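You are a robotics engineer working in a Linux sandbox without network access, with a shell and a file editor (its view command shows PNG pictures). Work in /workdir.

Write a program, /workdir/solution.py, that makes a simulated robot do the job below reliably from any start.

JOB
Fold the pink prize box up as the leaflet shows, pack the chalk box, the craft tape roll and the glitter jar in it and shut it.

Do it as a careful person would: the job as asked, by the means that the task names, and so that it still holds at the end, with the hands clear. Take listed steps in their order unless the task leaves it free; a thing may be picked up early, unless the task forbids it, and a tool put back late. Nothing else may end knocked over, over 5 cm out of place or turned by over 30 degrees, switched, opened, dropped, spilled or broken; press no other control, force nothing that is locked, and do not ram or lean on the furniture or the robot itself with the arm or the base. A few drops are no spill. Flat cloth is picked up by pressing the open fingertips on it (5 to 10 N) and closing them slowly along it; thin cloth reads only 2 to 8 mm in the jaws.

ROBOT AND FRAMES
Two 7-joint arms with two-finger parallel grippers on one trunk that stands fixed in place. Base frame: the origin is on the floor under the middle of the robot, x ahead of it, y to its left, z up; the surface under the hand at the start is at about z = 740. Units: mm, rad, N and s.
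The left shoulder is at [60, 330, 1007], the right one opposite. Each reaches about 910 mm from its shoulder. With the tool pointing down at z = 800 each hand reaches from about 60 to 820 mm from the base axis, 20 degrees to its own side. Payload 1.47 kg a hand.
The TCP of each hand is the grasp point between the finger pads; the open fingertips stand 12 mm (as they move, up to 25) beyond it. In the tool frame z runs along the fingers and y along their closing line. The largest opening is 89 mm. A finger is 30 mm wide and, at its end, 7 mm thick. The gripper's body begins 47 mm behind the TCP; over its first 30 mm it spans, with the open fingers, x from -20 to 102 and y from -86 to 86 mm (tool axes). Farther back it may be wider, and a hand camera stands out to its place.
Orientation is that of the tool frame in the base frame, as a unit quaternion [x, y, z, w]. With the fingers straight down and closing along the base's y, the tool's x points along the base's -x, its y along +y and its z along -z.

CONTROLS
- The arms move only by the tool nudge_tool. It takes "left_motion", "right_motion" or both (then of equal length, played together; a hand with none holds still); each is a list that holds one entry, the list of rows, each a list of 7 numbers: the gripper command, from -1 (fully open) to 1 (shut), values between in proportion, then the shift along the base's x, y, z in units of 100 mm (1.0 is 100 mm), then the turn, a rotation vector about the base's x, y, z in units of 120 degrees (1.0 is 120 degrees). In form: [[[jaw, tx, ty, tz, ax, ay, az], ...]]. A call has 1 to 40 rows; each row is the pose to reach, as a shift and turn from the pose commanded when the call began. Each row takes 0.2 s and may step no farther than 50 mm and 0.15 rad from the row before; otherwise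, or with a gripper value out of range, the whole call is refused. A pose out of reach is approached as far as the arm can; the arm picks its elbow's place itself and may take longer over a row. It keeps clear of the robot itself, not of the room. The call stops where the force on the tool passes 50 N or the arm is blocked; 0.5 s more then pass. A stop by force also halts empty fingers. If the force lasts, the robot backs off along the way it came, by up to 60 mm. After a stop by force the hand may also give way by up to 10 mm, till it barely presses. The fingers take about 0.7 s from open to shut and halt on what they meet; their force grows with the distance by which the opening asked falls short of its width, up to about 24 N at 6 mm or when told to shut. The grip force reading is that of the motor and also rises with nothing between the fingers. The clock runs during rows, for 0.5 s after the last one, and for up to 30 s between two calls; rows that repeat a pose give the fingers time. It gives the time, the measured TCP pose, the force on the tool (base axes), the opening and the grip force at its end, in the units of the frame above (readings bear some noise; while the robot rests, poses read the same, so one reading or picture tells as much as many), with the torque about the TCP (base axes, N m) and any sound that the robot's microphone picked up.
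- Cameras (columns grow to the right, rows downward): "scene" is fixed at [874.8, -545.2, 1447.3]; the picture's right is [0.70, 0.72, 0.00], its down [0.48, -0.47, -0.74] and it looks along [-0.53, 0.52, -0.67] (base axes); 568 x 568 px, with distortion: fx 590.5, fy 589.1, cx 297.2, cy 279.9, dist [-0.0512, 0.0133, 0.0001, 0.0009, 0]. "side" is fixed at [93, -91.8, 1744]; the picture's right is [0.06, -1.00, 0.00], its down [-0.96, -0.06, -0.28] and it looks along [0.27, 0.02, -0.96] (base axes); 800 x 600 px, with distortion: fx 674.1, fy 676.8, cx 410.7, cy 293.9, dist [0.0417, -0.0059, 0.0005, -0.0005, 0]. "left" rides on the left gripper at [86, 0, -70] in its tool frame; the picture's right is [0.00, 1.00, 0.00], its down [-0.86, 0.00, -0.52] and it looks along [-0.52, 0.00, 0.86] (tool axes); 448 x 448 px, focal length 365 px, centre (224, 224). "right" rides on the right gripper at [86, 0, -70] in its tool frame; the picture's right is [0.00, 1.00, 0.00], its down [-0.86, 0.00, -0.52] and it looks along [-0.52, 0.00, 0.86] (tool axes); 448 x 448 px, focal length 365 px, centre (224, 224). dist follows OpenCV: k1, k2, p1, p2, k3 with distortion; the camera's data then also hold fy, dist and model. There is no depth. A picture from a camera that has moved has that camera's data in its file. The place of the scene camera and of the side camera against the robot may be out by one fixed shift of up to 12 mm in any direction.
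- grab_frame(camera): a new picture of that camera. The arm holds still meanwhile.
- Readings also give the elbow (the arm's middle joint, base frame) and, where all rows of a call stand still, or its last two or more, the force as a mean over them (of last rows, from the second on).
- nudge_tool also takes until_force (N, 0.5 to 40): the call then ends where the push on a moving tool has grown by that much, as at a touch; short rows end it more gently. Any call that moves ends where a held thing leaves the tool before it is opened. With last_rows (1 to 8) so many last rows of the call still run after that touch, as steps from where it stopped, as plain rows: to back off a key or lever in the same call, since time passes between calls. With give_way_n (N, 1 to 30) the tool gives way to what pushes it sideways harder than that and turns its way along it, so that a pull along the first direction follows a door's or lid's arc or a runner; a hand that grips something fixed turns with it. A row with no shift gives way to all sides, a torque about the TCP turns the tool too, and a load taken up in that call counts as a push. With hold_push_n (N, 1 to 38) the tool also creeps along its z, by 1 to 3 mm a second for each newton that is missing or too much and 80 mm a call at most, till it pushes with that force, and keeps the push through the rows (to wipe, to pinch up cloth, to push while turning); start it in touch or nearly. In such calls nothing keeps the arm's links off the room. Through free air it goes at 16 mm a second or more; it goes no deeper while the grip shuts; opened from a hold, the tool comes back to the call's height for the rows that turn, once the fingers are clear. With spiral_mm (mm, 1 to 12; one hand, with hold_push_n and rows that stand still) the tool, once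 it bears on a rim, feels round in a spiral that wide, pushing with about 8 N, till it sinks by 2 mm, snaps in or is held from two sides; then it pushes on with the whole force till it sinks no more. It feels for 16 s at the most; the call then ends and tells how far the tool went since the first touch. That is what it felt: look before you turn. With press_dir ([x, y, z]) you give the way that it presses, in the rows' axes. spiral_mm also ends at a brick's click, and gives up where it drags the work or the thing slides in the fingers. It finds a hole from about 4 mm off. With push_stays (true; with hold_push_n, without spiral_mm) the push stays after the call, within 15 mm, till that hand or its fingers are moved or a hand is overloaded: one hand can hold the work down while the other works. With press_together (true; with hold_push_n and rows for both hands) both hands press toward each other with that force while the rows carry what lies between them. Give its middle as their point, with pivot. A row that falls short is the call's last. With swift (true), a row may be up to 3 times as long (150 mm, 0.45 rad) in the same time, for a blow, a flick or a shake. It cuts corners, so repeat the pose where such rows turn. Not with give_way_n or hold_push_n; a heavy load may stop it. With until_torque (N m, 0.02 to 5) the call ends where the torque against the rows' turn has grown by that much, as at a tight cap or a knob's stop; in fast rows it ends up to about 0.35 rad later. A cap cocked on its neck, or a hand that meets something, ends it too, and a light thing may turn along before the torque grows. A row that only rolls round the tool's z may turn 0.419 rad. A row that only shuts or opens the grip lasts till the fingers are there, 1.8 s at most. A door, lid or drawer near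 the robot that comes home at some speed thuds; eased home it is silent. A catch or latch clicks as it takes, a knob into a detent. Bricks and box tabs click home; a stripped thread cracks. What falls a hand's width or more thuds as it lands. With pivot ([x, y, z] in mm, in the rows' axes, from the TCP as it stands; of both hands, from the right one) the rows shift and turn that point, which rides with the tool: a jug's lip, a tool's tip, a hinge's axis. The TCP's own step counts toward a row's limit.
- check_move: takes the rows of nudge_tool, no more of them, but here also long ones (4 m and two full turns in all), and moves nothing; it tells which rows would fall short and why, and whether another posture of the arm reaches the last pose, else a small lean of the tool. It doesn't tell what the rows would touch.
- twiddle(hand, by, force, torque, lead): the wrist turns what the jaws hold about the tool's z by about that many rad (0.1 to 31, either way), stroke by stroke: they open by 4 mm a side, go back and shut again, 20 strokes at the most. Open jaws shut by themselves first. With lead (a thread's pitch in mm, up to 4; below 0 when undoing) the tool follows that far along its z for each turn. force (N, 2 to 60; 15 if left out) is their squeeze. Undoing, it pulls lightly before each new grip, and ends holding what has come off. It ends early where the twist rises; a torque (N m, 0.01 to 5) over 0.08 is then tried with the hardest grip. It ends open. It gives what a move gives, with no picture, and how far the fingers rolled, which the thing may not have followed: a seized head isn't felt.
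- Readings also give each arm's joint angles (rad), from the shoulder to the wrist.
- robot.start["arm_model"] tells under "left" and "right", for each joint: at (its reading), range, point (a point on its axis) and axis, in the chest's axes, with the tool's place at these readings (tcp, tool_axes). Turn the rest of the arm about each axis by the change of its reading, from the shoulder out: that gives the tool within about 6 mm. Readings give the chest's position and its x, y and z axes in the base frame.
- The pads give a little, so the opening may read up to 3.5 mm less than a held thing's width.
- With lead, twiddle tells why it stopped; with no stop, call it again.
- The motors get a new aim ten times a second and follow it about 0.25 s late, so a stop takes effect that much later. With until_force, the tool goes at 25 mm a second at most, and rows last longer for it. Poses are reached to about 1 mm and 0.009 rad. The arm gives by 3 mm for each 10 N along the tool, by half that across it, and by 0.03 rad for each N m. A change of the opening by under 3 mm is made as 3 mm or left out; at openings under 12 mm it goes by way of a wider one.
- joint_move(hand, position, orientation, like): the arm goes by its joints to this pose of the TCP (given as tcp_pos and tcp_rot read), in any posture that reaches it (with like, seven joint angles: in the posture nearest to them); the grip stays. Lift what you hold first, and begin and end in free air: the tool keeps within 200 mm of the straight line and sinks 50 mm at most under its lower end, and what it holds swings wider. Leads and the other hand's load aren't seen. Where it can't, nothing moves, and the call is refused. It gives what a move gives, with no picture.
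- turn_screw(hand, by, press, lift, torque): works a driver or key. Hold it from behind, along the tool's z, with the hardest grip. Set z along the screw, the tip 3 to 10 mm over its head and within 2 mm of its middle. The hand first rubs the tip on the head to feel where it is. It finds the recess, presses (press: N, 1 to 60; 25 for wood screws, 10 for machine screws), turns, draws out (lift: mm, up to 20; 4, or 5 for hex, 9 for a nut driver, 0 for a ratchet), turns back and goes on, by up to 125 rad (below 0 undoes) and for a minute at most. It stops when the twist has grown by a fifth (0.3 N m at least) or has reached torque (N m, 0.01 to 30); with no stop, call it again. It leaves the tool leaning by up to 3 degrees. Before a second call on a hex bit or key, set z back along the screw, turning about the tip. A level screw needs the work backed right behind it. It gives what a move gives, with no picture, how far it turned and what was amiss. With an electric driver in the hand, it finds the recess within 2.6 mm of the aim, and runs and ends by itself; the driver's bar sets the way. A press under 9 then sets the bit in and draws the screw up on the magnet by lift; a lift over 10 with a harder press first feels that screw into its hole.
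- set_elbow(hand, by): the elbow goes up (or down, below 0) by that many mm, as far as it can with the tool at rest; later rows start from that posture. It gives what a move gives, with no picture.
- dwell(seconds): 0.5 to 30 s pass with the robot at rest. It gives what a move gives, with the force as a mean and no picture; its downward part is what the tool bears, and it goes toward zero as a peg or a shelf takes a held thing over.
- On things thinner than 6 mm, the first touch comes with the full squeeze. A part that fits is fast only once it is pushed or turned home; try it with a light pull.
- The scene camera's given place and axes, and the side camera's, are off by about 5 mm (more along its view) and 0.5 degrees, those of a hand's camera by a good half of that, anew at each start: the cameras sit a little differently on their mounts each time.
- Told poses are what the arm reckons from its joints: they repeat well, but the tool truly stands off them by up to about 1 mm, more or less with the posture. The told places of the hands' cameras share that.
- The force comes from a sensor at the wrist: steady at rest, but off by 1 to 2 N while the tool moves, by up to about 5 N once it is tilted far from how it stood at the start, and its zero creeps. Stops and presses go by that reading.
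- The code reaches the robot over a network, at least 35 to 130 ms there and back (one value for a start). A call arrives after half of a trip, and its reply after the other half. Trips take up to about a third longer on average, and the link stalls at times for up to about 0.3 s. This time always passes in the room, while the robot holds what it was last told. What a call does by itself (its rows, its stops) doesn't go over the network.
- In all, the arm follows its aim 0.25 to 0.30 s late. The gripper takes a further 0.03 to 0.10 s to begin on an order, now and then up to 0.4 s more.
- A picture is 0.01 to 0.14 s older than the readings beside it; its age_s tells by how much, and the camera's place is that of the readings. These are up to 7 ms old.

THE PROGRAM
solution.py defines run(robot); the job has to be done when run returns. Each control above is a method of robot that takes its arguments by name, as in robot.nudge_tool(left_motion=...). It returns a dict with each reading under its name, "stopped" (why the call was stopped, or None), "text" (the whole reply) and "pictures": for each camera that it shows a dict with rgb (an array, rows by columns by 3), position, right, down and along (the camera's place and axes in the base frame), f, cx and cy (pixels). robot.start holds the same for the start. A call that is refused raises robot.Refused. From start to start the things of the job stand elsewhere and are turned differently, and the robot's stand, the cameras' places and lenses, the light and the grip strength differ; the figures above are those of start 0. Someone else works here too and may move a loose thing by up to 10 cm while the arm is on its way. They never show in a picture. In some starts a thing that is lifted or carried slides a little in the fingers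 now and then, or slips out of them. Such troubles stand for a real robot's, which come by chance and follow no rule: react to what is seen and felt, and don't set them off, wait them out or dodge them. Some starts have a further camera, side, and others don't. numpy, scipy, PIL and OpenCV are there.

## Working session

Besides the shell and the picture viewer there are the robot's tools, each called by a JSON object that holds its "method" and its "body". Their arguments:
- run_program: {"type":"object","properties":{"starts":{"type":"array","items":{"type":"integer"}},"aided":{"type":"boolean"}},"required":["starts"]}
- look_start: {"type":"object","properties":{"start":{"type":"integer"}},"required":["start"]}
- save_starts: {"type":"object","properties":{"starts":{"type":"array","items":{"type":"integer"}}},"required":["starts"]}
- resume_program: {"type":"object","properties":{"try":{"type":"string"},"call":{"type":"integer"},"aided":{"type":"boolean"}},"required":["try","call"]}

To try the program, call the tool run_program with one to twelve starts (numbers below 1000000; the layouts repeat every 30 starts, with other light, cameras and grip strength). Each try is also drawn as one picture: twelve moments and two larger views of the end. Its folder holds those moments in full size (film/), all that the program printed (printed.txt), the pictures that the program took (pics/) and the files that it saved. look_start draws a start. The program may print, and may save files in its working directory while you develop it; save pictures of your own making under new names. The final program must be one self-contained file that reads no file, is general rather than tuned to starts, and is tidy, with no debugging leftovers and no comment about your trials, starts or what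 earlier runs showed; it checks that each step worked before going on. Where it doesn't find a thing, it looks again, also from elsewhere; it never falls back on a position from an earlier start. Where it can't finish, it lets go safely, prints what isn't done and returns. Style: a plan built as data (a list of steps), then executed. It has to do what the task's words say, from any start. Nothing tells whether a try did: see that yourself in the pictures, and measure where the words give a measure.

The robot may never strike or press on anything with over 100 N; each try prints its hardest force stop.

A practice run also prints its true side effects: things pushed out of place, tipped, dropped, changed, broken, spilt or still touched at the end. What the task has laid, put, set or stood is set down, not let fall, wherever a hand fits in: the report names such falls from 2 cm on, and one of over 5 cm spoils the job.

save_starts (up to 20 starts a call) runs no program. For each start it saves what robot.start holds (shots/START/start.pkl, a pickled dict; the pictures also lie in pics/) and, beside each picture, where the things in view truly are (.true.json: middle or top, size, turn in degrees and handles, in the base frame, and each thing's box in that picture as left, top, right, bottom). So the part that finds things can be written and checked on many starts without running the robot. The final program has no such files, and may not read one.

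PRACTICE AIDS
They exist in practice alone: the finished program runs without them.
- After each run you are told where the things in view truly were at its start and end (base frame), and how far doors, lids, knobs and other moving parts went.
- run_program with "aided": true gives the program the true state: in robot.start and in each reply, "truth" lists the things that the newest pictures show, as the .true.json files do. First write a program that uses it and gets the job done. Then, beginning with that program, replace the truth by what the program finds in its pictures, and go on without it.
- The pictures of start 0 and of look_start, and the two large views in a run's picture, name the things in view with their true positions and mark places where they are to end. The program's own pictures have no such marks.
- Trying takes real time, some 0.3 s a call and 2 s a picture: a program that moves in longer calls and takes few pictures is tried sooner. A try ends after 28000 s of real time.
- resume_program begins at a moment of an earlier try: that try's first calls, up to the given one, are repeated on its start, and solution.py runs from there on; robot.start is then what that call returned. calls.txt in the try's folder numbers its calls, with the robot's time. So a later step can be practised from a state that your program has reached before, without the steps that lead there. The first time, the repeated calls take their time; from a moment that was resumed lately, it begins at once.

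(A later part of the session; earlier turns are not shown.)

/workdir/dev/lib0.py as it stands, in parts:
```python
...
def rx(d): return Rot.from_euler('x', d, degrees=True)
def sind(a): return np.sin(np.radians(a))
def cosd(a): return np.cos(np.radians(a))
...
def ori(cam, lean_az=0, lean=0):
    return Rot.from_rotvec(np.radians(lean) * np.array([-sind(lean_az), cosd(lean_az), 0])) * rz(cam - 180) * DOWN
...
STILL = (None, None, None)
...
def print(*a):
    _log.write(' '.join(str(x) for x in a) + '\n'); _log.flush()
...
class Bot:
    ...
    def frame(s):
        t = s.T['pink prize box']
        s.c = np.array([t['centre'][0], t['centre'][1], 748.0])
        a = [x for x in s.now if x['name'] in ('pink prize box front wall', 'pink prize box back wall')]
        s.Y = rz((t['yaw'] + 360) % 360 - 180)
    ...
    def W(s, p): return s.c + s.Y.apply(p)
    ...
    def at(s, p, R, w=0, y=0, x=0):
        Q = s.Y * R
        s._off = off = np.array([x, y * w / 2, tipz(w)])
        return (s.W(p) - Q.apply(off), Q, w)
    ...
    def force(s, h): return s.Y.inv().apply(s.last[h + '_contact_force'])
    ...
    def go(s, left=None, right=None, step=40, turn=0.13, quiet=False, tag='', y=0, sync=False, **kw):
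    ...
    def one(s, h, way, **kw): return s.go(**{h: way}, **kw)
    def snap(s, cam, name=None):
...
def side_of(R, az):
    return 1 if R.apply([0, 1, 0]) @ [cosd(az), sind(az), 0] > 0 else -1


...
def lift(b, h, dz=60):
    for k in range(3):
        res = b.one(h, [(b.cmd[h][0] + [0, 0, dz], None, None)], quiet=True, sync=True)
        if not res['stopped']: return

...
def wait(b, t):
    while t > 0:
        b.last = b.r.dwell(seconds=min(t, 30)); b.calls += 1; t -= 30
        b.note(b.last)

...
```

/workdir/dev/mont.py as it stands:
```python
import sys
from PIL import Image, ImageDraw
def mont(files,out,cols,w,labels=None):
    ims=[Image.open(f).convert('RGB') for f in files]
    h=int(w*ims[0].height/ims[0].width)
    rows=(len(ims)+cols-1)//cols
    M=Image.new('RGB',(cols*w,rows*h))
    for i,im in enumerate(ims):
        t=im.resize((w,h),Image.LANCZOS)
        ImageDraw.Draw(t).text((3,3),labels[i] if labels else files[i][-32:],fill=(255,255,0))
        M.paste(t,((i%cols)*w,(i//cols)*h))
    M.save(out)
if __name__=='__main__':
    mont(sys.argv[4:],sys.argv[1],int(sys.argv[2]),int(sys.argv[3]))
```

```bash
cd /workdir && R=$(ls -d runs/*|tail -1); echo $R; cut -c1-170 $R/log.txt
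```

```text
runs/019_start0
#5 hold l (1.0,45.0,7.7) e0.5 F(-9.4,10.0,28.2) w0 | ~box=402,-148,749,y179,t0
#6 snap 01 scene ~box=402,-148,749,y179,t0
#11 edge r (-131.6,9.2,-1.0) e4.5 F(-11.5,1.7,4.8) w73 | ~box=403,-149,749,y179,t0
#12 pry r (-115.6,7.0,30.3) e4.5 F(-11.2,-3.6,4.2) w73 | SR=40 ~box=407,-150,749,y180,t0
#14 under r (-134.2,9.2,2.9) e1.0 F(0.4,0.3,0.2) w70 | SR=15
#15 edge r (-126.2,9.1,2.7) e8.8 F(-3.4,0.6,0.7) w71 | 
#16 pry2 r (-115.4,8.9,22.3) e1.8 F(-5.6,1.0,-0.4) w71 | SR=42 ~box=408,-150,749,y180,t0
#17 in r (-97.0,8.9,33.9) e0.7 F(-4.3,-0.7,1.7) w71 | SR=70
#18 135 r (-59.2,-5.0,30.1) e0.8 F(-2.7,-0.9,1.2) w36 | SR=134
#19 142 r (-56.3,-4.8,27.9) e1.3 F(-6.4,-1.1,5.4) w37 | SR=138 bR=-5 fR=-5
#20 148 r (-54.0,-4.7,25.6) e2.8 F(-6.2,-1.9,9.3) w37 | SR=143 bR=-16 fR=-16
#21 153 r (-52.9,-4.7,23.9) e4.5 F(-5.5,-3.2,11.6) w37 | SR=145 bR=-24 fR=-24
#22 158 r (-51.5,-4.7,21.7) e5.8 F(-5.0,-4.2,15.1) w37 | SR=149 bR=-35 fR=-35
    SR=153 bR=-53 fR=-53 ~box=408,-150,749,y180,t0 (-2.1,-2.1,7.8)
#24 back r (-92.5,-4.5,39.0) e2.0 F(-0.3,0.5,-0.2) w36 | SR=91 bR=-28 fR=-28
#25 up r (-100.3,-5.4,74.6) e0.6 F(0.0,0.1,-0.2) w36 | 
#30 edge r (132.4,9.1,3.5) e4.7 F(12.1,0.3,-0.2) w72 | SL=5
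#31 pry r (113.6,8.8,37.2) e7.1 F(8.3,-1.1,5.1) w72 | SL=53 ~box=408,-151,749,y180,t0
#33 under r (135.4,9.5,3.4) e0.8 F(-0.4,0.1,-0.1) w70 | SL=23
#34 edge r (127.9,10.0,5.1) e7.5 F(3.6,-0.1,1.1) w71 | SL=25
#35 pry2 r (111.0,9.9,25.1) e4.6 F(4.6,0.7,0.9) w71 | SL=57
#36 in r (91.0,9.6,34.1) e2.6 F(3.3,1.3,-2.1) w70 | SL=84
#37 135 r (60.3,-4.7,31.9) e1.8 F(3.4,-0.1,0.4) w37 | SL=130
#38 142 r (57.6,-4.7,29.4) e2.8 F(2.9,0.2,2.8) w37 | SL=135 bL=-1 fL=-1
#39 148 r (56.5,-4.6,28.0) e5.1 F(2.0,-1.2,6.7) w37 | SL=137 bL=-5 fL=-5
#40 153 r (56.5,-4.5,25.8) e6.4 F(2.3,-0.4,8.6) w37 | SL=140 bL=-10 fL=-10
#41 158 r (57.3,-4.4,23.8) e7.9 F(3.3,-0.9,10.1) w38 | SL=142 bL=-16 fL=-16
#42 162 r (58.1,-4.5,21.8) e8.8 F(4.3,-0.9,10.8) w38 | SL=144 bL=-21 fL=-21
    SL=147 SR=91 bL=-28 bR=-28 fL=-28 fR=-28 ~box=408,-151,749,y180,t0 (3.6,-0.8,9.4)
#44 back r (93.3,-5.0,38.9) e1.2 F(-0.4,0.3,-0.4) w36 | SL=87 bL=-13 fL=-13
#45 up r (97.9,-5.4,75.9) e2.2 F(-0.1,0.5,-0.5) w36 | 
#50 hold l (0.9,105.3,7.2) e1.8 F(-5.5,7.5,27.7) w52 | T=1
#51 snap 02 side SL=87 SR=91 T=1 bL=-13 fL=-13 fR=-28 ~box=408,-151,749,y180,t0
#53 fork r (86.5,-106.3,21.0) e1.0 F(0.3,0.5,0.1) w5 | SL=89 bL=0 ~box=409,-152,749,y180,t0
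#54 136 r (59.6,-41.1,21.4) e0.8 F(-0.6,-0.4,-0.2) w5 | SL=85 bL=134 ~box=409,-152,750,y180,t0
#56 85 r (48.9,-71.3,21.3) e0.9 F(-0.5,-0.1,0.0) w5 | SL=84 bL=88 ~box=410,-153,750,y180,t0
#57 off r (49.1,-71.2,74.6) e0.9 F(-0.8,0.4,-0.8) w25 | bL=78
#59 snap 03 side SL=84 SR=91 T=1 bR=-28 fL=-13 fR=-28 ~box=410,-153,750,y180,t0
#61 fork r (-86.3,-106.6,21.2) e0.8 F(-0.4,0.2,-0.5) w6 | bR=-1
#62 136 r (-59.7,-41.4,20.6) e1.4 F(0.0,-0.3,-0.1) w6 | SR=88 bR=134 ~box=411,-154,750,y180,t0
#64 85 r (-48.3,-71.4,21.5) e0.7 F(-0.2,0.4,-0.2) w6 | SR=87 bR=85
#65 off r (-48.1,-71.6,74.2) e0.9 F(-0.3,0.2,-0.3) w24 | bR=78
#67  l (-2.7,108.5,71.9) e15.4 F(-0.2,0.5,-0.3) w48 |  stopped in row 2 (left hand): the held thing left the tool; the comman
#72 hold r (2.4,-129.8,7.5) e1.9 F(-6.4,3.6,29.2) w53 | 
#73 snap 04 scene SL=84 bL=78 bR=78 fL=-13 ~box=411,-154,750,y180,t0
#75 fork l (86.6,106.6,22.4) e0.4 F(0.4,-0.5,-0.1) w7 | SL=88 fL=0 ~box=411,-154,749,y180,t0
#76 136 l (60.1,41.1,23.1) e1.1 F(-0.3,0.0,0.4) w7 | SL=85 fL=131 ~box=412,-154,749,y180,t0
#78 85 l (48.8,71.4,22.0) e0.6 F(0.0,-0.2,0.0) w7 | SL=84 fL=83
#79 off l (47.9,71.6,75.3) e1.0 F(-0.4,-0.7,-0.2) w25 | fL=76
#82 fork l (-86.9,106.3,22.1) e0.5 F(-0.3,-0.3,0.0) w6 | SR=88 fR=0 ~box=412,-155,749,y179,t0
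#83 136 l (-60.3,40.8,22.5) e0.8 F(0.4,-0.4,0.5) w6 | SR=84 fR=132 ~box=413,-155,749,y179,t0
#85 85 l (-48.0,71.8,21.7) e0.7 F(0.3,-0.4,-0.1) w6 | fR=83
#86 off l (-48.8,71.7,75.3) e0.5 F(0.2,-0.3,-0.1) w25 | fR=76
#87  r (0.0,-128.0,74.9) e12.9 F(-0.7,-0.0,-0.9) w48 | ~box=413,-155,750,y179,t0 stopped in row 2 (right hand): the held thing left the tool; the comma
#92 hold r (0.5,-34.8,7.9) e0.7 F(-9.0,-1.0,27.3) w0 | ~box=413,-155,749,y180,t0
#93 snap 05 scene SL=84 SR=84 T=1 bL=78 bR=78 fL=76 fR=76 ~box=413,-155,749,y180,t0
#98 edge l (0.1,171.4,-1.3) e1.9 F(-0.9,8.2,1.4) w72 | ~box=414,-155,749,y180,t0
#99 pry l (0.2,167.5,21.6) e1.1 F(-0.8,7.4,0.9) w72 | F=7 I=7 T=7
#100 72 l (-0.0,100.2,89.0) e5.3 F(0.1,-0.1,0.0) w70 | F=0 I=0 T=0 ~box=415,-155,749,y180,t0
#102 off l (-0.3,179.7,118.3) e0.9 F(0.4,-0.2,-0.3) w70 | 
#103 snap 06 scene SL=84 SR=84 bL=78 bR=78 fL=76 fR=76 ~box=415,-155,749,y180,t0
#104 behind l (0.8,172.5,32.6) e1.1 F(0.1,0.3,0.2) w0 | 
#105 (30, 0) l (0.7,148.3,42.8) e0.9 F(0.2,0.6,0.0) w0 | ~box=416,-155,749,y180,t0
#106 (45, 10) l (0.3,131.4,64.4) e0.7 F(0.2,0.4,0.0) w0 | 
#107 (60, 25) l (0.6,105.8,79.1) e1.1 F(0.3,0.2,0.1) w0 | ~box=416,-155,749,y-180,t0
#108 (80, 40) l (0.8,69.6,82.3) e1.5 F(0.1,0.0,-0.1) w0 | 
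#109 (91, 55) l (-0.5,47.6,73.3) e0.9 F(0.3,-0.2,0.1) w0 | 
#110 (91, 75) l (-0.3,41.9,63.1) e0.6 F(0.3,-0.2,0.3) w0 | 
#111 (91, 95) l (-0.4,39.5,51.8) e0.5 F(0.3,-0.3,0.2) w0 | 
#112 open l (-0.2,42.2,52.1) e0.6 F(0.0,-0.2,0.1) w44 | 
#113 (91, 110) l (-0.1,40.0,44.7) e0.8 F(0.3,-0.1,0.2) w36 | 
#114 (91, 125) l (0.1,43.0,37.3) e0.9 F(0.3,-0.2,0.1) w33 | 
#115 (90, 140) l (0.2,48.2,31.5) e1.1 F(0.1,-0.2,0.2) w28 | 
#116 (90, 155) l (0.2,53.8,26.6) e1.0 F(0.2,-0.4,0.2) w22 | 
#117 (90, 168) l (0.4,59.5,23.7) e1.0 F(0.1,-0.3,0.2) w16 | ~box=417,-155,749,y-180,t0
#118 snap 07 scene SL=84 SR=84 bL=78 bR=78 fL=76 fR=76 ~box=417,-155,749,y-180,t0
#119 pinch l (0.3,69.8,22.4) e0.9 F(0.1,-0.4,0.1) w0 | 
#121 open l (0.4,69.2,22.5) e0.6 F(0.2,-0.3,0.0) w30 | 
#122 up l (-0.2,69.7,100.5) e1.0 F(0.0,-0.5,0.2) w30 | 
#123 snap 08 left SL=84 SR=84 bL=78 bR=78 fL=76 fR=76 ~box=417,-155,749,y-180,t0
#124 snap 09 scene SL=84 SR=84 bL=78 bR=78 fL=76 fR=76 ~box=417,-155,749,y-180,t0
```

```bash
cd /workdir
cat > dev/e10.py <<'EOF'

def chain(F, TI, s=28):
    d = lambda a: np.array([cosd(a), sind(a)])
    return np.array([72, 1.5]) + 48 * d(F) + 6 * d(F + TI / 2) + s * d(F + TI) + 1.5 * d(F + TI - 90)

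def pitched(b, pose, a, v0):
    p, R, w = pose
    Q = b.Y * rx(a) * b.Y.inv(); o = b.W((0, v0, 0))
    return (o + Q.apply(p - o), Q * R, w)

def main(b):
    lift(b, 'right', 80)
    b.snap('scene'); b.frame()
    Rr = ori(-90, -90, 25)
    def S(su, z, w): return b.at((su * 86.5, -28 - (z - 24) * 0.47, z), Rr, w)
    b.go(left=[b.at((0, 190, 140), ori(0), 50)], right=[S(1, 85, 36)], quiet=True)
    b.one('right', [S(1, 24, 36), S(1, 24, 12)] + [S(1, 24, 0)] * 3, tag='square')
    b.one('right', [S(1, 24, 30)] * 2 + [S(1, 85, 36), S(-1, 85, 36)], tag='off')
    b.frame()
    b.one('right', [S(-1, 24, 36), S(-1, 24, 12)] + [S(-1, 24, 0)] * 3, tag='pinch')
    G = S(-1, 24, 0)
    b.one('right', [pitched(b, G, a, -72) for a in (3, 6, 9, 12, 14)], tag='tilt')
    b.snap('scene')
    def K(v, z, lean, w): return b.at((0, v, z), ori(0, 90, lean), w)
    def A(a, w=8, r=72): return K(72 + r * cosd(a), 1.5 + r * sind(a), 90 - a, w)
    b.one('left', [K(187, 103, 45, 50)], quiet=True)
    b.one('left', [K(137, 53, 45, 50)], step=15, tag='under')
    t = np.linspace(0, 1, 7)[1:]
    b.go(left=[K(137 - 14 * k, 53, 45, 50 - 42 * k) for k in t], right=[pitched(b, G, 14 * (1 - k), -72) for k in t], tag='level')
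    b.one('left', [A(a) for a in range(50, 91, 5)], tag='90')
    b.one('left', [K(66, 73, -4, 8)], tag='94')
    wait(b, 8)
    b.snap('scene')
    b.one('left', [A(a) for a in range(90, 54, -5)] + [A(55, 30)] * 2 + [A(55, 30, 130)], tag='off')
    def P(c, lean, w=0):
        R = ori(0, 90, lean)
        return b.at((0, c[0] + 3, c[1]), R, w, -side_of(R, 90))
    b.one('left', [P((175, 90), 40), P((150, 55), 40)], tag='behind')
    for F, TI, lean in ((50, 5, 40), (65, 25, 30), (80, 40, 15), (91, 55, 8), (91, 75, 8), (91, 90, 8)):
        b.one('left', [P(chain(F, TI, 30), lean)], step=6, tag=(F, TI))
    c = chain(91, 90) - [3, 0]
    b.one('left', [P(c, 0), P(c, 0, 42), P(c, 8, 42)], step=6, tag='open', y=-1)
    for F, TI, lean in ((91, 110, 8), (91, 125, 6), (90, 140, 4), (90, 155, 0), (90, 168, 0)):
        c = chain(F, TI)
        b.one('left', [P(c - [3, 0], lean, 75 - c[0])], step=5, tag=(F, TI), y=-1)
        if np.linalg.norm(b.force('left')) > 25: break
    b.snap('scene')
    b.one('left', [b.at((0, 69, 22), ori(0), 12)] + [b.at((0, 69, 22), ori(0), 0)] * 4, tag='pinch')
    wait(b, 2)
    b.one('left', [b.at((0, 69, 22), ori(0), 30)] * 3, tag='open')
    b.one('left', [b.at((0, 69, 100), ori(0), 30)], tag='up')
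    b.snap('left')
    b.snap('scene')
EOF
cat dev/lib0.py dev/e10.py > solution.py
```

```text
(no output)
```

{"method": "resume_program", "body": {"try": "runs/019_start0", "call": 86, "aided": true}}

```text
start 0: the program ran to its end; ended at 261 s after 36 calls; force stops 0; side effects: prize right side is still touched; picture: runs/020_start0/film.png
truly, at the start (base frame, mm): pink prize box middle [402.0, -148.0, 749.0], turned 179.0 degrees; chalk box middle [289.0, 131.0, 758.0], turned 120.0 degrees; pink prize box inside top [402.0, -150.0, 751.0], turned 179.0 degrees; craft tape roll middle [384.0, 150.0, 758.0], turned -35.0 degrees; glitter jar middle [291.0, 49.0, 760.0], turned 150.0 degrees; pink prize box back wall middle [400.0, -244.0, 749.0], turned to -0.0 degrees (shut 90.0, open 0.0); pink prize box left back ear middle [510.0, -245.0, 749.0], turned to 0.0 degrees (shut 90.0, open 0.0); project board middle [401.0, -160.0, 744.0], turned -91.0 degrees; pink prize box left side middle [512.0, -150.0, 749.0], turned to 0.0 degrees (shut 90.0, open 0.0); pink prize box lid middle [398.0, -334.0, 749.0], turned to 0.0 degrees (shut 90.0, open 0.0); pink prize box left lid wing middle [499.0, -339.0, 749.0], turned to 0.0 degrees (shut 90.0, open 0.0); pink prize box right back ear middle [290.0, -241.0, 749.0], turned to 0.0 degrees (shut 90.0, open 0.0); pink prize box right side middle [291.0, -146.0, 749.0], turned to 0.0 degrees (shut 90.0, open 0.0); pink prize box right lid wing middle [298.0, -336.0, 749.0], turned to 0.0 degrees (shut 90.0, open 0.0); pink prize box front wall middle [403.0, -52.0, 749.0], turned to -0.0 degrees (shut 90.0, open 0.0); pink prize box lid flap middle [397.0, -420.0, 749.0], turned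 to 0.0 degrees (shut 90.0, open 0.0)
truly, at the end (base frame, mm): pink prize box middle [413.0, -154.0, 750.0], turned 179.0 degrees; chalk box middle [291.0, 130.0, 758.0], turned 120.0 degrees; pink prize box inside top [413.0, -156.0, 751.0], turned 179.0 degrees; craft tape roll middle [385.0, 148.0, 758.0], turned -35.0 degrees; glitter jar middle [293.0, 48.0, 760.0], turned 150.0 degrees; pink prize box right side middle [327.0, -153.0, 774.0], turned to 90.1 degrees (shut 90.0, open 0.0); pink prize box right back ear middle [352.0, -227.0, 773.0], turned to 77.4 degrees (shut 90.0, open 0.0); pink prize box inner wall middle [414.0, -74.0, 809.0], turned to 33.6 degrees (shut 90.0, open 0.0); pink prize box wall top middle [415.0, -54.0, 791.0], turned to 56.5 degrees (shut 90.0, open 0.0); project board middle [403.0, -161.0, 744.0], turned -91.0 degrees; pink prize box front wall middle [415.0, -67.0, 769.0], turned to 51.7 degrees (shut 90.0, open 0.0); pink prize box right front ear middle [357.0, -84.0, 774.0], turned to 87.4 degrees (shut 90.0, open 0.0); pink prize box back wall middle [411.0, -250.0, 750.0], turned to 0.2 degrees (shut 90.0, open 0.0); pink prize box left front ear middle [473.0, -85.0, 775.0], turned to 85.3 degrees (shut 90.0, open 0.0); pink prize box left side middle [501.0, -156.0, 774.0], turned to 87.5 degrees (shut 90.0, open 0.0); pink prize box left back ear middle [473.0, -229.0, 775.0], turned to 77.6 degrees (shut 90.0, open 0.0)
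truly, parts that move: pink prize box back wall turns from 90 (shut) to 0 (open) degrees: -0 at the start, -0.1 to 13 on the way, 0.2 at the end; pink prize box left back ear turns from 90 (shut) to 0 (open) degrees: 0 at the start, -27.9 to 134.2 on the way, 77.6 at the end; pink prize box left side turns from 90 (shut) to 0 (open) degrees: 0 at the start, 0 to 146.7 on the way, 87.5 at the end; pink prize box lid turns from 90 (shut) to 0 (open) degrees: 0 at the start, 0 to 0.1 on the way, 0 at the end; pink prize box left lid wing turns from 90 (shut) to 0 (open) degrees: 0 at the start, 0 to 0.1 on the way, 0.1 at the end; pink prize box right back ear turns from 90 (shut) to 0 (open) degrees: 0 at the start, -52.9 to 133.8 on the way, 77.4 at the end; pink prize box right side turns from 90 (shut) to 0 (open) degrees: 0 at the start, 0 to 152.9 on the way, 90.1 at the end; pink prize box right lid wing turns from 90 (shut) to 0 (open) degrees: 0 at the start, 0 to 0.4 on the way, 0.4 at the end
```

```bash
cd /workdir && R=$(ls -d runs/*|tail -1); echo $R; cut -c1-190 $R/log.txt
```

```text
runs/020_start0
#2 snap 01 scene SR=84 T=1 bL=78 bR=78 fL=76 fR=76 ~box=413,-155,750,y179,t0
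#4 square r (86.1,-27.3,24.5) e0.8 F(-0.7,0.8,2.1) w3 | SL=90 ~box=413,-154,749,y179,t0
#5 off r (-87.2,-56.8,84.5) e0.7 F(-0.7,0.3,-0.6) w36 | 
#6 pinch r (-87.2,-27.8,24.2) e0.7 F(-0.6,0.1,-0.1) w3 | SR=90 ~box=412,-154,750,y179,t0
#7 tilt r (-86.4,-34.3,34.6) e1.3 F(-1.8,1.1,2.4) w3 | B=13 ~box=413,-156,767,y179,t14
#8 snap 02 scene B=13 SR=90 T=1 bL=78 bR=78 fL=76 fR=76 ~box=413,-156,767,y179,t14
#10 under l (0.2,136.6,53.6) e0.8 F(0.4,0.4,0.1) w50 | 
#11 level l (0.7,123.4,53.3) e0.9 F(0.5,2.3,-1.3) w9 | B=1 F=35 I=6 SR=91 T=8 bR=77 fL=77 fR=87 ~box=414,-156,752,y178,t1
#11 level r (-86.3,-28.4,24.5) e0.7 F(-1.0,-2.8,2.1) w3 | 
#12 90 l (0.8,72.3,73.7) e1.0 F(0.3,0.9,-0.6) w9 | F=83 I=4 SL=80 SR=90 T=5 fL=88 fR=89 ~box=414,-155,750,y178,t1
#13 94 l (0.6,66.2,73.5) e0.8 F(-0.4,1.2,-0.1) w8 | F=89 fL=89 fR=90 ~box=414,-154,750,y179,t1
#15 snap 03 scene B=1 F=89 I=4 SL=80 SR=90 T=5 bL=78 bR=77 fL=89 fR=90 ~box=414,-154,751,y179,t1
#16 off l (0.3,146.6,108.1) e0.4 F(0.4,0.5,0.2) w30 | F=50 I=1 T=1 fL=79 fR=87 ~box=413,-153,750,y179,t1
#17 behind l (0.4,152.8,54.4) e0.8 F(0.2,0.4,0.1) w0 | F=49 ~box=413,-154,750,y179,t1
#18 (50, 5) l (0.4,127.4,67.3) e0.9 F(0.3,0.8,0.0) w0 | F=56 fL=80 fR=88 ~box=413,-154,751,y179,t1
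#19 (65, 25) l (1.0,97.6,81.1) e1.2 F(0.1,0.8,-0.2) w0 | F=77 I=2 T=2 fL=86 fR=89
#20 (80, 40) l (0.3,68.8,80.9) e0.8 F(0.8,2.4,0.2) w0 | F=91 I=8 SL=79 T=9 fL=91 fR=90 ~box=413,-155,751,y179,t1
#21 (91, 55) l (1.0,49.2,73.1) e2.2 F(0.4,4.7,1.7) w0 | I=13 T=34 fL=96 fR=94 ~box=414,-157,750,y178,t1
#22 (91, 75) l (0.9,43.0,64.7) e2.4 F(-0.4,4.4,3.2) w0 | B=0 SL=81 T=50 fL=98 fR=95 ~box=414,-157,750,y178,t0
#23 (91, 90) l (1.4,39.6,57.3) e2.9 F(-0.0,2.5,4.1) w0 | SL=84 T=65
#24 open l (0.4,78.9,50.9) e2.6 F(0.4,-0.8,3.1) w43 | F=89 I=10 SL=86 T=72 fL=94 fR=90 ~box=413,-155,749,y179,t0
#25 (91, 110) l (0.7,73.0,42.4) e3.6 F(0.4,-0.2,4.3) w34 | F=90 SL=89 T=86 fL=95
#26 (91, 125) l (0.7,72.8,37.2) e4.2 F(-0.3,-0.6,4.5) w32 | I=11 SL=90 T=97 fL=91
#27 (90, 140) l (1.4,72.3,33.5) e5.2 F(-0.1,-0.4,5.9) w28 | I=24 T=98 fL=90 ~box=413,-155,750,y179,t0
#28 (90, 155) l (1.6,75.0,30.8) e5.0 F(-0.5,3.5,8.7) w17 | F=91 I=56 ~box=413,-155,749,y179,t0
#29 (90, 168) l (0.7,72.1,27.7) e5.4 F(-0.7,-1.5,6.8) w18 | F=90 I=58 ~box=413,-155,750,y179,t0
#30 snap 04 scene F=90 I=58 SL=90 SR=90 T=98 bL=78 bR=77 fL=90 fR=90 ~box=413,-155,750,y179,t0
#31 pinch l (0.9,65.0,27.9) e7.0 F(-0.2,-1.1,8.6) w17 | F=89 I=61 T=97 ~box=413,-154,749,y179,t0
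#33 open l (0.3,66.6,24.2) e3.1 F(0.1,-2.3,3.1) w30 | F=88 I=53 ~box=413,-154,750,y179,t0
#34 up l (0.7,68.5,100.5) e1.0 F(0.2,-0.1,0.0) w30 | F=52 I=34 SL=88 T=57 fL=85 fR=87
#35 snap 05 left F=52 I=34 SL=88 SR=90 T=57 bL=78 bR=77 fL=85 fR=87 ~box=413,-154,750,y179,t0
#36 snap 06 scene F=52 I=34 SL=88 SR=90 T=57 bL=78 bR=77 fL=85 fR=87 ~box=413,-154,750,y179,t0
```

```bash
cd /workdir
cat > dev/e11.py <<'EOF'

def main(b):
    b.snap('scene'); b.frame()
    def Q(vi, z, vo=75): return b.at((0, (vi + vo) / 2, z), ori(0), vo - vi)
    b.one('left', [Q(43, 32)], step=5, tag='ease', sync=True)
    b.one('left', [Q(44, 13)], step=4, tag='down')
    b.one('left', [Q(50, 11)], step=4, tag='in')
    b.one('left', [Q(56, 9)], step=4, tag='in')
    b.one('left', [Q(62, 9)] * 2, step=4, tag='in')
    b.one('left', [b.at((0, 68.5, 9), ori(0), 0)] * 4, tag='pinch')
    print(b.last['left_grip_force'])
    b.one('left', [b.at((0, 68.5, 15), ori(0), 0)] * 3, tag='pull')
    wait(b, 2)
    b.snap('scene')
    b.one('left', [b.at((0, 68, 15), ori(0), 30)] * 3, tag='open')
    b.one('left', [b.at((0, 69, 100), ori(0), 30)], tag='up')
    b.snap('left')
    b.snap('scene')
EOF
cat dev/lib0.py dev/e11.py > solution.py
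```

```text
(no output)
```

{"method": "resume_program", "body": {"try": "runs/020_start0", "call": 112, "aided": true}}

```text
start 0: the program ran to its end; ended at 265 s after 14 calls; force stops 0; side effects: prize right side is still touched; picture: runs/021_start0/film.png
truly, at the start (base frame, mm): pink prize box middle [402.0, -148.0, 749.0], turned 179.0 degrees; chalk box middle [289.0, 131.0, 758.0], turned 120.0 degrees; pink prize box inside top [402.0, -150.0, 751.0], turned 179.0 degrees; craft tape roll middle [384.0, 150.0, 758.0], turned -35.0 degrees; glitter jar middle [291.0, 49.0, 760.0], turned 150.0 degrees; pink prize box back wall middle [400.0, -244.0, 749.0], turned to -0.0 degrees (shut 90.0, open 0.0); pink prize box left back ear middle [510.0, -245.0, 749.0], turned to 0.0 degrees (shut 90.0, open 0.0); project board middle [401.0, -160.0, 744.0], turned -91.0 degrees; pink prize box left side middle [512.0, -150.0, 749.0], turned to 0.0 degrees (shut 90.0, open 0.0); pink prize box lid middle [398.0, -334.0, 749.0], turned to 0.0 degrees (shut 90.0, open 0.0); pink prize box left lid wing middle [499.0, -339.0, 749.0], turned to 0.0 degrees (shut 90.0, open 0.0); pink prize box right back ear middle [290.0, -241.0, 749.0], turned to 0.0 degrees (shut 90.0, open 0.0); pink prize box right side middle [291.0, -146.0, 749.0], turned to 0.0 degrees (shut 90.0, open 0.0); pink prize box right lid wing middle [298.0, -336.0, 749.0], turned to 0.0 degrees (shut 90.0, open 0.0); pink prize box front wall middle [403.0, -52.0, 749.0], turned to -0.0 degrees (shut 90.0, open 0.0); pink prize box lid flap middle [397.0, -420.0, 749.0], turned to 0.0 degrees (shut 90.0, open 0.0)
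truly, at the end (base frame, mm): pink prize box middle [413.0, -154.0, 750.0], turned 179.0 degrees; chalk box middle [291.0, 130.0, 758.0], turned 120.0 degrees; pink prize box inside top [413.0, -156.0, 751.0], turned 179.0 degrees; craft tape roll middle [385.0, 148.0, 758.0], turned -35.0 degrees; glitter jar middle [293.0, 48.0, 760.0], turned 150.0 degrees; pink prize box right side middle [327.0, -153.0, 774.0], turned to 90.2 degrees (shut 90.0, open 0.0); pink prize box right back ear middle [352.0, -227.0, 774.0], turned to 77.4 degrees (shut 90.0, open 0.0); pink prize box wall top middle [414.0, -85.0, 798.0], turned to 76.7 degrees (shut 90.0, open 0.0); project board middle [403.0, -161.0, 744.0], turned -91.0 degrees; pink prize box inner wall middle [414.0, -89.0, 775.0], turned to 102.2 degrees (shut 90.0, open 0.0); pink prize box front wall middle [414.0, -82.0, 774.0], turned to 89.6 degrees (shut 90.0, open 0.0); pink prize box back wall middle [411.0, -250.0, 750.0], turned to -0.1 degrees (shut 90.0, open 0.0); pink prize box left front ear middle [471.0, -86.0, 773.0], turned to 89.6 degrees (shut 90.0, open 0.0); pink prize box left side middle [499.0, -155.0, 774.0], turned to 90.1 degrees (shut 90.0, open 0.0); pink prize box left back ear middle [472.0, -229.0, 774.0], turned to 77.6 degrees (shut 90.0, open 0.0); pink prize box right lid wing middle [310.0, -342.0, 750.0], turned to 0.4 degrees (shut 90.0, open 0.0)
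truly, parts that move: pink prize box back wall turns from 90 (shut) to 0 (open) degrees: -0 at the start, -0.1 to 13 on the way, -0.1 at the end; pink prize box left back ear turns from 90 (shut) to 0 (open) degrees: 0 at the start, 0 to 77.9 on the way, 77.6 at the end; pink prize box left side turns from 90 (shut) to 0 (open) degrees: 0 at the start, 0 to 90.3 on the way, 90.1 at the end; pink prize box lid turns from 90 (shut) to 0 (open) degrees: 0 at the start, 0 to 0 on the way, 0 at the end; pink prize box left lid wing turns from 90 (shut) to 0 (open) degrees: 0 at the start, 0 to 0.1 on the way, 0.1 at the end; pink prize box right back ear turns from 90 (shut) to 0 (open) degrees: 0 at the start, 0 to 78.1 on the way, 77.4 at the end; pink prize box right side turns from 90 (shut) to 0 (open) degrees: 0 at the start, 0 to 90.6 on the way, 90.2 at the end; pink prize box right lid wing turns from 90 (shut) to 0 (open) degrees: 0 at the start, 0 to 0.4 on the way, 0.4 at the end
```

```bash
cd /workdir && R=$(ls -d runs/*|tail -1); echo $R; cut -c1-190 $R/log.txt
```

```text
runs/021_start0
#1 snap 01 scene F=90 I=11 SL=90 SR=90 T=97 bL=78 bR=77 fL=91 fR=90 ~box=413,-155,749,y179,t0
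#2 ease l (0.4,57.9,33.4) e1.8 F(-0.3,-0.3,7.4) w32 | I=24 T=98 fL=90
#3 down l (-0.7,59.3,10.8) e2.3 F(0.1,-2.1,3.1) w32 | I=51 ~box=413,-154,749,y179,t0
#4 in l (-1.2,62.3,8.4) e2.8 F(-0.0,-3.3,3.1) w26 | I=59 ~box=413,-153,749,y179,t0
#5 in l (-1.1,64.4,8.5) e1.4 F(-1.4,-2.8,5.8) w23 | F=89 I=70 T=91
#6 in l (-1.2,66.4,8.6) e2.1 F(-1.2,-3.3,6.4) w20 | I=84 T=82
#7 pinch l (-0.7,70.1,8.8) e1.7 F(-1.8,1.6,8.2) w9 | F=90 I=109 T=71 ~box=413,-153,750,y179,t0
19.5
#8 pull l (-1.0,70.8,9.6) e5.8 F(-0.0,-3.0,-0.7) w9 | 
#10 snap 02 scene F=90 I=109 SL=90 SR=90 T=71 bL=78 bR=77 fL=90 fR=90 ~box=413,-153,750,y179,t0
#11 open l (-0.6,70.4,10.0) e5.5 F(0.2,-0.5,0.1) w30 | I=103 T=76 ~box=413,-154,750,y179,t0
#12 up l (-0.1,69.9,99.9) e0.8 F(0.4,-0.4,-0.3) w30 | I=102 T=77
#13 snap 03 left F=90 I=102 SL=90 SR=90 T=77 bL=78 bR=77 fL=90 fR=90 ~box=413,-154,750,y179,t0
#14 snap 04 scene F=90 I=102 SL=90 SR=90 T=77 bL=78 bR=77 fL=90 fR=90 ~box=413,-154,750,y179,t0
```

```bash
cd /workdir
cat > dev/e12.py <<'EOF'

def main(b):
    b.snap('scene'); b.frame()
    b.one('left', [b.at((0, 68, 75), ori(0), 0), b.at((0, 68, 60), ori(0), 0)], quiet=True)
    for f in (5, 10, 10):
        r = b.one('left', [(b.cmd['left'][0] + [0, 0, -16], None, None)], step=2, until_force=f, tag=f)
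        b.one('left', [STILL] * 5, hold_push_n=f + 8, press_dir=[0, 0, -1], tag='press')
    b.one('left', [STILL] * 10, hold_push_n=30, press_dir=[0, 0, -1], tag='press')
    print(b.last['text'])
    print(list(b.last.keys()))
    lift(b, 'left', 50)
    b.one('right', [(None, None, 36)] * 3, tag='open')
    lift(b, 'right', 80)
    b.one('right', [b.at((0, -200, 160), ori(-90), 50)], tag='away')
    b.one('left', [b.at((0, -10, 110), ori(-90), 89)], tag='look')
    b.snap('left')
    b.snap('scene')
EOF
cat dev/lib0.py dev/e12.py > solution.py; tail -3 runs/021_start0/calls.txt; grep -n -i -E "click|sound|thud" runs/021_start0/*.txt | head
```

```text
124 264.7 s nudge_tool
125 264.8 s grab_frame
126 264.9 s grab_frame
```

{"method": "resume_program", "body": {"try": "runs/021_start0", "call": 124, "aided": true}}

```text
start 0: the program ran to its end; ended at 287 s after 16 calls; force stops 0; side effects: none; picture: runs/022_start0/film.png
truly, at the start (base frame, mm): pink prize box middle [402.0, -148.0, 749.0], turned 179.0 degrees; chalk box middle [289.0, 131.0, 758.0], turned 120.0 degrees; pink prize box inside top [402.0, -150.0, 751.0], turned 179.0 degrees; craft tape roll middle [384.0, 150.0, 758.0], turned -35.0 degrees; glitter jar middle [291.0, 49.0, 760.0], turned 150.0 degrees; pink prize box back wall middle [400.0, -244.0, 749.0], turned to -0.0 degrees (shut 90.0, open 0.0); pink prize box left back ear middle [510.0, -245.0, 749.0], turned to 0.0 degrees (shut 90.0, open 0.0); project board middle [401.0, -160.0, 744.0], turned -91.0 degrees; pink prize box left side middle [512.0, -150.0, 749.0], turned to 0.0 degrees (shut 90.0, open 0.0); pink prize box lid middle [398.0, -334.0, 749.0], turned to 0.0 degrees (shut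 90.0, open 0.0); pink prize box left lid wing middle [499.0, -339.0, 749.0], turned to 0.0 degrees (shut 90.0, open 0.0); pink prize box right back ear middle [290.0, -241.0, 749.0], turned to 0.0 degrees (shut 90.0, open 0.0); pink prize box right side middle [291.0, -146.0, 749.0], turned to 0.0 degrees (shut 90.0, open 0.0); pink prize box right lid wing middle [298.0, -336.0, 749.0], turned to 0.0 degrees (shut 90.0, open 0.0); pink prize box front wall middle [403.0, -52.0, 749.0], turned to -0.0 degrees (shut 90.0, open 0.0); pink prize box lid flap middle [397.0, -420.0, 749.0], turned to 0.0 degrees (shut 90.0, open 0.0)
truly, at the end (base frame, mm): pink prize box middle [413.0, -154.0, 750.0], turned 179.0 degrees; chalk box middle [291.0, 130.0, 758.0], turned 119.0 degrees; pink prize box inside top [413.0, -156.0, 751.0], turned 179.0 degrees; craft tape roll middle [386.0, 148.0, 758.0], turned -35.0 degrees; glitter jar middle [293.0, 48.0, 760.0], turned 150.0 degrees; pink prize box wall top middle [414.0, -86.0, 797.0], turned to 93.9 degrees (shut 90.0, open 0.0); pink prize box inner wall middle [414.0, -89.0, 773.0], turned to 85.3 degrees (shut 90.0, open 0.0); project board middle [403.0, -161.0, 744.0], turned -91.0 degrees; pink prize box front wall middle [414.0, -82.0, 774.0], turned to 89.4 degrees (shut 90.0, open 0.0); pink prize box right side middle [327.0, -153.0, 774.0], turned to 90.2 degrees (shut 90.0, open 0.0); pink prize box left side middle [500.0, -155.0, 774.0], turned to 90.1 degrees (shut 90.0, open 0.0); pink prize box left back ear middle [472.0, -229.0, 773.0], turned to 77.6 degrees (shut 90.0, open 0.0); pink prize box right back ear middle [352.0, -227.0, 773.0], turned to 77.4 degrees (shut 90.0, open 0.0); pink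 prize box left front ear middle [471.0, -87.0, 773.0], turned to 89.6 degrees (shut 90.0, open 0.0); pink prize box right front ear middle [357.0, -85.0, 773.0], turned to 89.6 degrees (shut 90.0, open 0.0); pink prize box back wall middle [412.0, -250.0, 750.0], turned to -0.1 degrees (shut 90.0, open 0.0)
truly, parts that move: pink prize box back wall turns from 90 (shut) to 0 (open) degrees: -0 at the start, -0.1 to 0.1 on the way, -0.1 at the end; pink prize box left back ear turns from 90 (shut) to 0 (open) degrees: 0 at the start, 0 to 77.7 on the way, 77.6 at the end; pink prize box left side turns from 90 (shut) to 0 (open) degrees: 0 at the start, 0 to 90.3 on the way, 90.1 at the end; pink prize box lid turns from 90 (shut) to 0 (open) degrees: 0 at the start, 0 to 0 on the way, 0 at the end; pink prize box left lid wing turns from 90 (shut) to 0 (open) degrees: 0 at the start, 0 to 0 on the way, 0 at the end; pink prize box right back ear turns from 90 (shut) to 0 (open) degrees: 0 at the start, 0 to 77.4 on the way, 77.4 at the end; pink prize box right side turns from 90 (shut) to 0 (open) degrees: 0 at the start, 0 to 90.2 on the way, 90.2 at the end; pink prize box right lid wing turns from 90 (shut) to 0 (open) degrees: 0 at the start, 0 to 0 on the way, 0 at the end
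```

```bash
cd /workdir && R=$(ls -d runs/*|tail -1); echo $R; cut -c1-290 $R/log.txt; python3 dev/mont.py dev/m1.png 2 568 $R/v_02_left.png $R/v_03_scene.png
```

```text
runs/022_start0
#1 snap 01 scene F=90 I=102 SL=90 SR=90 T=77 bL=78 bR=77 fL=90 fR=90 ~box=413,-154,750,y179,t0
#3 5 l (0.3,67.2,50.6) e6.7 F(0.1,0.5,1.2) w0 | I=98 T=81 heard: click, click
#4 press l (0.6,66.0,49.9) e1.3 F(-3.7,3.0,13.4) w0 | F=91 I=97 T=82
#5 10 l (0.3,66.6,49.6) e15.7 F(-0.5,-0.5,1.9) w0 | F=89 I=88 T=91
#6 press l (0.5,65.3,48.9) e1.4 F(-6.1,5.0,19.6) w0 | F=91 ~box=413,-154,749,y179,t0
#7 10 l (0.5,66.8,49.5) e16.7 F(-0.2,-0.3,2.8) w0 | F=89 I=85 T=94 ~box=413,-154,750,y179,t0
#8 press l (0.3,65.9,48.9) e1.1 F(-5.4,4.6,18.6) w0 | F=91 ~box=413,-154,749,y179,t0
#9 press l (1.2,65.1,48.6) e1.2 F(-9.0,9.2,31.8) w0 | 
t: 278.3
left_tcp_pos: [415.3, -88.8, 821.6]
left_tcp_rot: [1.0, -0.01, 0.001, 0.002]
left_contact_force: [-8.8, 9.4, 31.8]
left_mean force: [-7.92, 8.24, 29.22]
left_moment: [0.34, 0.33, 0.0]
left_gripper_width: 0.0
left_grip_force: 18.0
left_joint angles: [0.738, 0.443, 0.14, 1.897, -0.08, 0.803, 0.902]
left_elbow: [182.9, 208.1, 1248.9]
right_tcp_pos: [325.6, -190.8, 794.6]
right_tcp_rot: [-0.685, 0.696, 0.152, 0.153]
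right_contact_force: [0.1, -1.6, -2.1]
right_mean force: [-0.16, -1.09, -1.97]
right_moment: [0.07, -0.1, -0.05]
right_gripper_width: 2.8
right_grip_force: 21.0
right_joint angles: [-0.138, -0.241, 0.487, 2.876, 1.073, 0.599, 0.986]
right_elbow: [38.9, -302.1, 1303.0]
left joints allow a turn about the tool's z of: [4.538, -2.793]
chest position: [-0.7, 0.2, 1007.0]
chest axes: [[1.0, 0.0, 0.0006], [0.0, 1.0, -0.0003], [-0.0006, 0.0003, 1.0]]
['stopped', 'text', 't', 'left_tcp_pos', 'left_tcp_rot', 'left_contact_force', 'left_mean force', 'left_moment', 'left_gripper_width', 'left_grip_force', 'left_joint angles', 'left_elbow', 'right_tcp_pos', 'right_tcp_rot', 'right_contact_force', 'right_mean force', 'right_moment', 'right_g
#11 open r (-86.5,-27.7,24.0) e0.2 F(-0.5,0.2,-0.5) w36 | F=89 ~box=413,-154,750,y179,t0
#13 away r (-0.2,-200.2,160.8) e0.9 F(-0.5,0.8,0.4) w50 | 
#14 look l (0.1,-10.2,109.7) e0.4 F(0.5,-0.3,-0.2) w89 | 
#15 snap 02 left F=89 I=85 SL=90 SR=90 T=94 bL=78 bR=77 fL=90 fR=90 ~box=413,-154,750,y179,t0
#16 snap 03 scene F=89 I=85 SL=90 SR=90 T=94 bL=78 bR=77 fL=90 fR=90 ~box=413,-154,750,y179,t0
```

View /workdir/dev/m1.png

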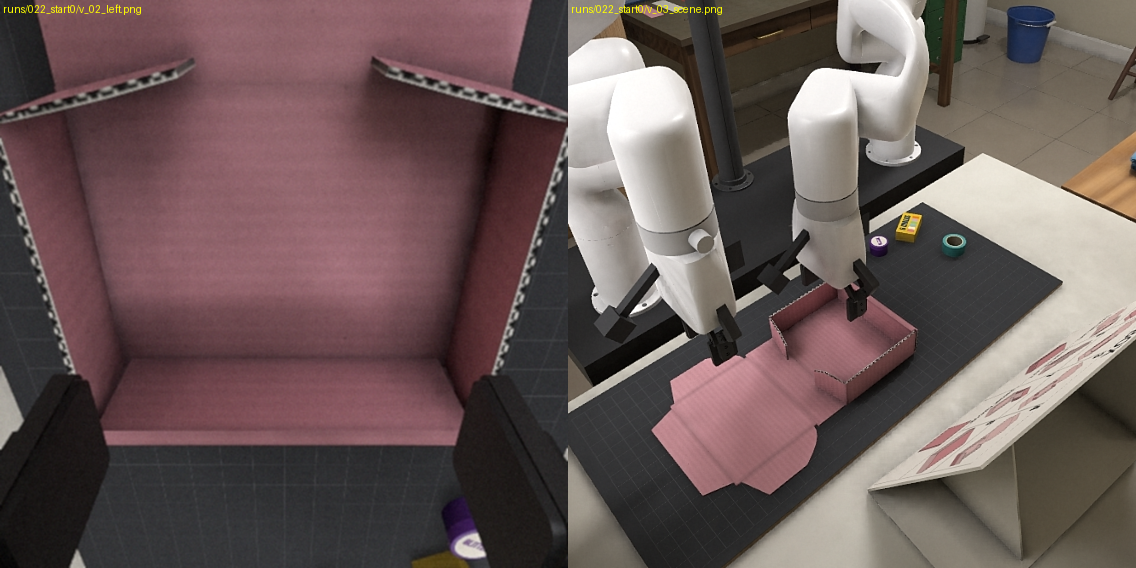

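```bash
cd /workdir
python3 - <<'EOF'
import pickle, numpy as np, json, glob
s=pickle.load(open('shots/0/start.pkl','rb'))
am=s['arm_model']
print(am.keys())
for h in ('left',):
    m=am[h]
    print(type(m), m.keys() if isinstance(m,dict) else '')
    for k,v in m.items(): print(k, v)
for i in range(30):
    t=json.load(open(glob.glob(f'shots/{i}/pics/*side.true.json')[0]))
    t=t if isinstance(t,list) else t['things']
    d={x['name']:x for x in t}
    for f in glob.glob(f'shots/{i}/pics/*.true.json'):
        t=json.load(open(f)); t=t if isinstance(t,list) else t['things']
        d.update({x['name']:x for x in t})
    c=np.array(d['pink prize box']['centre'][:2])
    print(i, c.astype(int), d['pink prize box']['yaw'], 'board', (np.array(d['project board']['centre'][:2])-c).astype(int), *[(np.array(d[n]['centre'][:2])-c).astype(int) if n in d else None for n in ('chalk box','craft tape roll','glitter jar')])
EOF
```

```text
dict_keys(['left', 'right'])
<class 'dict'> dict_keys(['at', 'range', 'point', 'axis', 'slides', 'tcp', 'tool_axes'])
at [0.67405, -0.29618, -0.26232, 2.20051, -0.07994, 1.22906, -2.69095]
range [[-3.05433, 3.05433], [-2.02458, 2.05949], [-3.05433, 3.05433], [-0.05236, 3.15905], [-3.05433, 3.05433], [-1.65806, 3.10669], [-3.05433, 3.05433]]
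point [[60.0, 330.0, 0.0], [60.0, 330.0, 0.0], [-6.8, 383.4, 280.2], [39.6, 363.7, 295.0], [356.2, 217.8, 252.9], [356.2, 217.8, 252.9], [424.6, 184.8, 155.9]]
axis [[0.0, 0.0, -1.0], [0.6242, 0.7813, 0.0], [0.228, -0.1822, -0.9565], [0.4091, 0.9094, -0.0757], [-0.8484, 0.4096, 0.3355], [0.4346, 0.9006, -0.0004], [0.0006, 0.0002, 1.0]]
slides [False, False, False, False, False, False, False]
tcp [424.5, 184.7, 6.1]
tool_axes [[-1.0, -0.001, 0.0006], [-0.001, 1.0, -0.0002], [-0.0006, -0.0002, -1.0]]
0 [ 402 -148] 179.0 board [ -1 -12] [-113  279] [-18 298] [-111  197]
1 [ 523 -214] 176.0 board [-13  59] [ 39 412] [ 90 290] [-173  251]
2 [ 396 -124] 180.0 board [  0 -11] [119 298] [-89 286] [ 99 224]
3 [ 410 -143] -180.0 board [  0 -12] [-152  175] [ 23 318] [115 277]
4 [ 447 -219] -179.0 board [  0 -11] [-33 246] [105 315] [ 95 204]
5 [ 490 -159] -180.0 board [  0 -11] [ 21 306] [132 259] [-145  248]
6 [410 -93] 180.0 board [  0 -12] [ 52 303] [-135  167] [161 276]
7 [460 -93] -180.0 board [  0 -12] [-164  211] [113 163] [-44 330]
8 [ 403 -157] -180.0 board [  0 -12] [ 75 231] [-156  189] [149 285]
9 [ 439 -172] 179.0 board [17 34] [ 76 363] [-40 392] [-112  246]
10 [ 468 -257] 176.0 board [-8  2] [-161  197] [ 66 297] [-145  291]
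11 [ 395 -231] 179.0 board [ -1 -12] [-72 322] [-133  183] [159 294]
12 [ 444 -216] 180.0 board [  0 -12] [146 238] [-139  199] [-114  306]
13 [ 452 -142] 179.0 board [  0 -12] [-97 298] [162 248] [ 36 262]
14 [ 445 -125] 180.0 board [  0 -12] [ 89 293] [-54 274] [128 172]
15 [ 404 -141] -180.0 board [  0 -12] [-28 332] [109 201] [-140  180]
16 [ 410 -143] -180.0 board [  0 -12] [-126  239] [-157  300] [ 54 216]
17 [ 399 -143] -180.0 board [  0 -11] [-58 323] [-135  232] [155 259]
18 [391 -80] 179.0 board [  0 -11] [ 94 321] [-135  172] [-55 228]
19 [ 410 -143] -180.0 board [  0 -12] [136 239] [ 43 295] [-163  255]
20 [ 398 -139] 180.0 board [  0 -12] [-59 209] [ 84 309] [ 73 202]
21 [ 460 -143] -180.0 board [  0 -12] [-147  283] [ 32 222] [114 292]
22 [ 460 -143] -180.0 board [  0 -12] [-155  266] [-34 332] [125 202]
23 [ 401 -213] -179.0 board [  0 -12] [-68 276] [  7 346] [ 97 221]
24 [ 460 -143] -180.0 board [  0 -12] [ 63 324] [-17 273] [-157  198]
25 [ 446 -175] 180.0 board [  0 -12] [144 295] [  3 344] [-134  228]
26 [390 -72] 180.0 board [  0 -12] [  5 304] [169 245] [109 258]
27 [450 -97] -179.0 board [  0 -12] [ 82 239] [-49 232] [-136  171]
28 [417 -77] 178.0 board [ 22 -52] [114 296] [ 30 304] [ 17 214]
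29 [ 405 -141] -179.0 board [  0 -11] [-104  278] [117 319] [  4 243]
```

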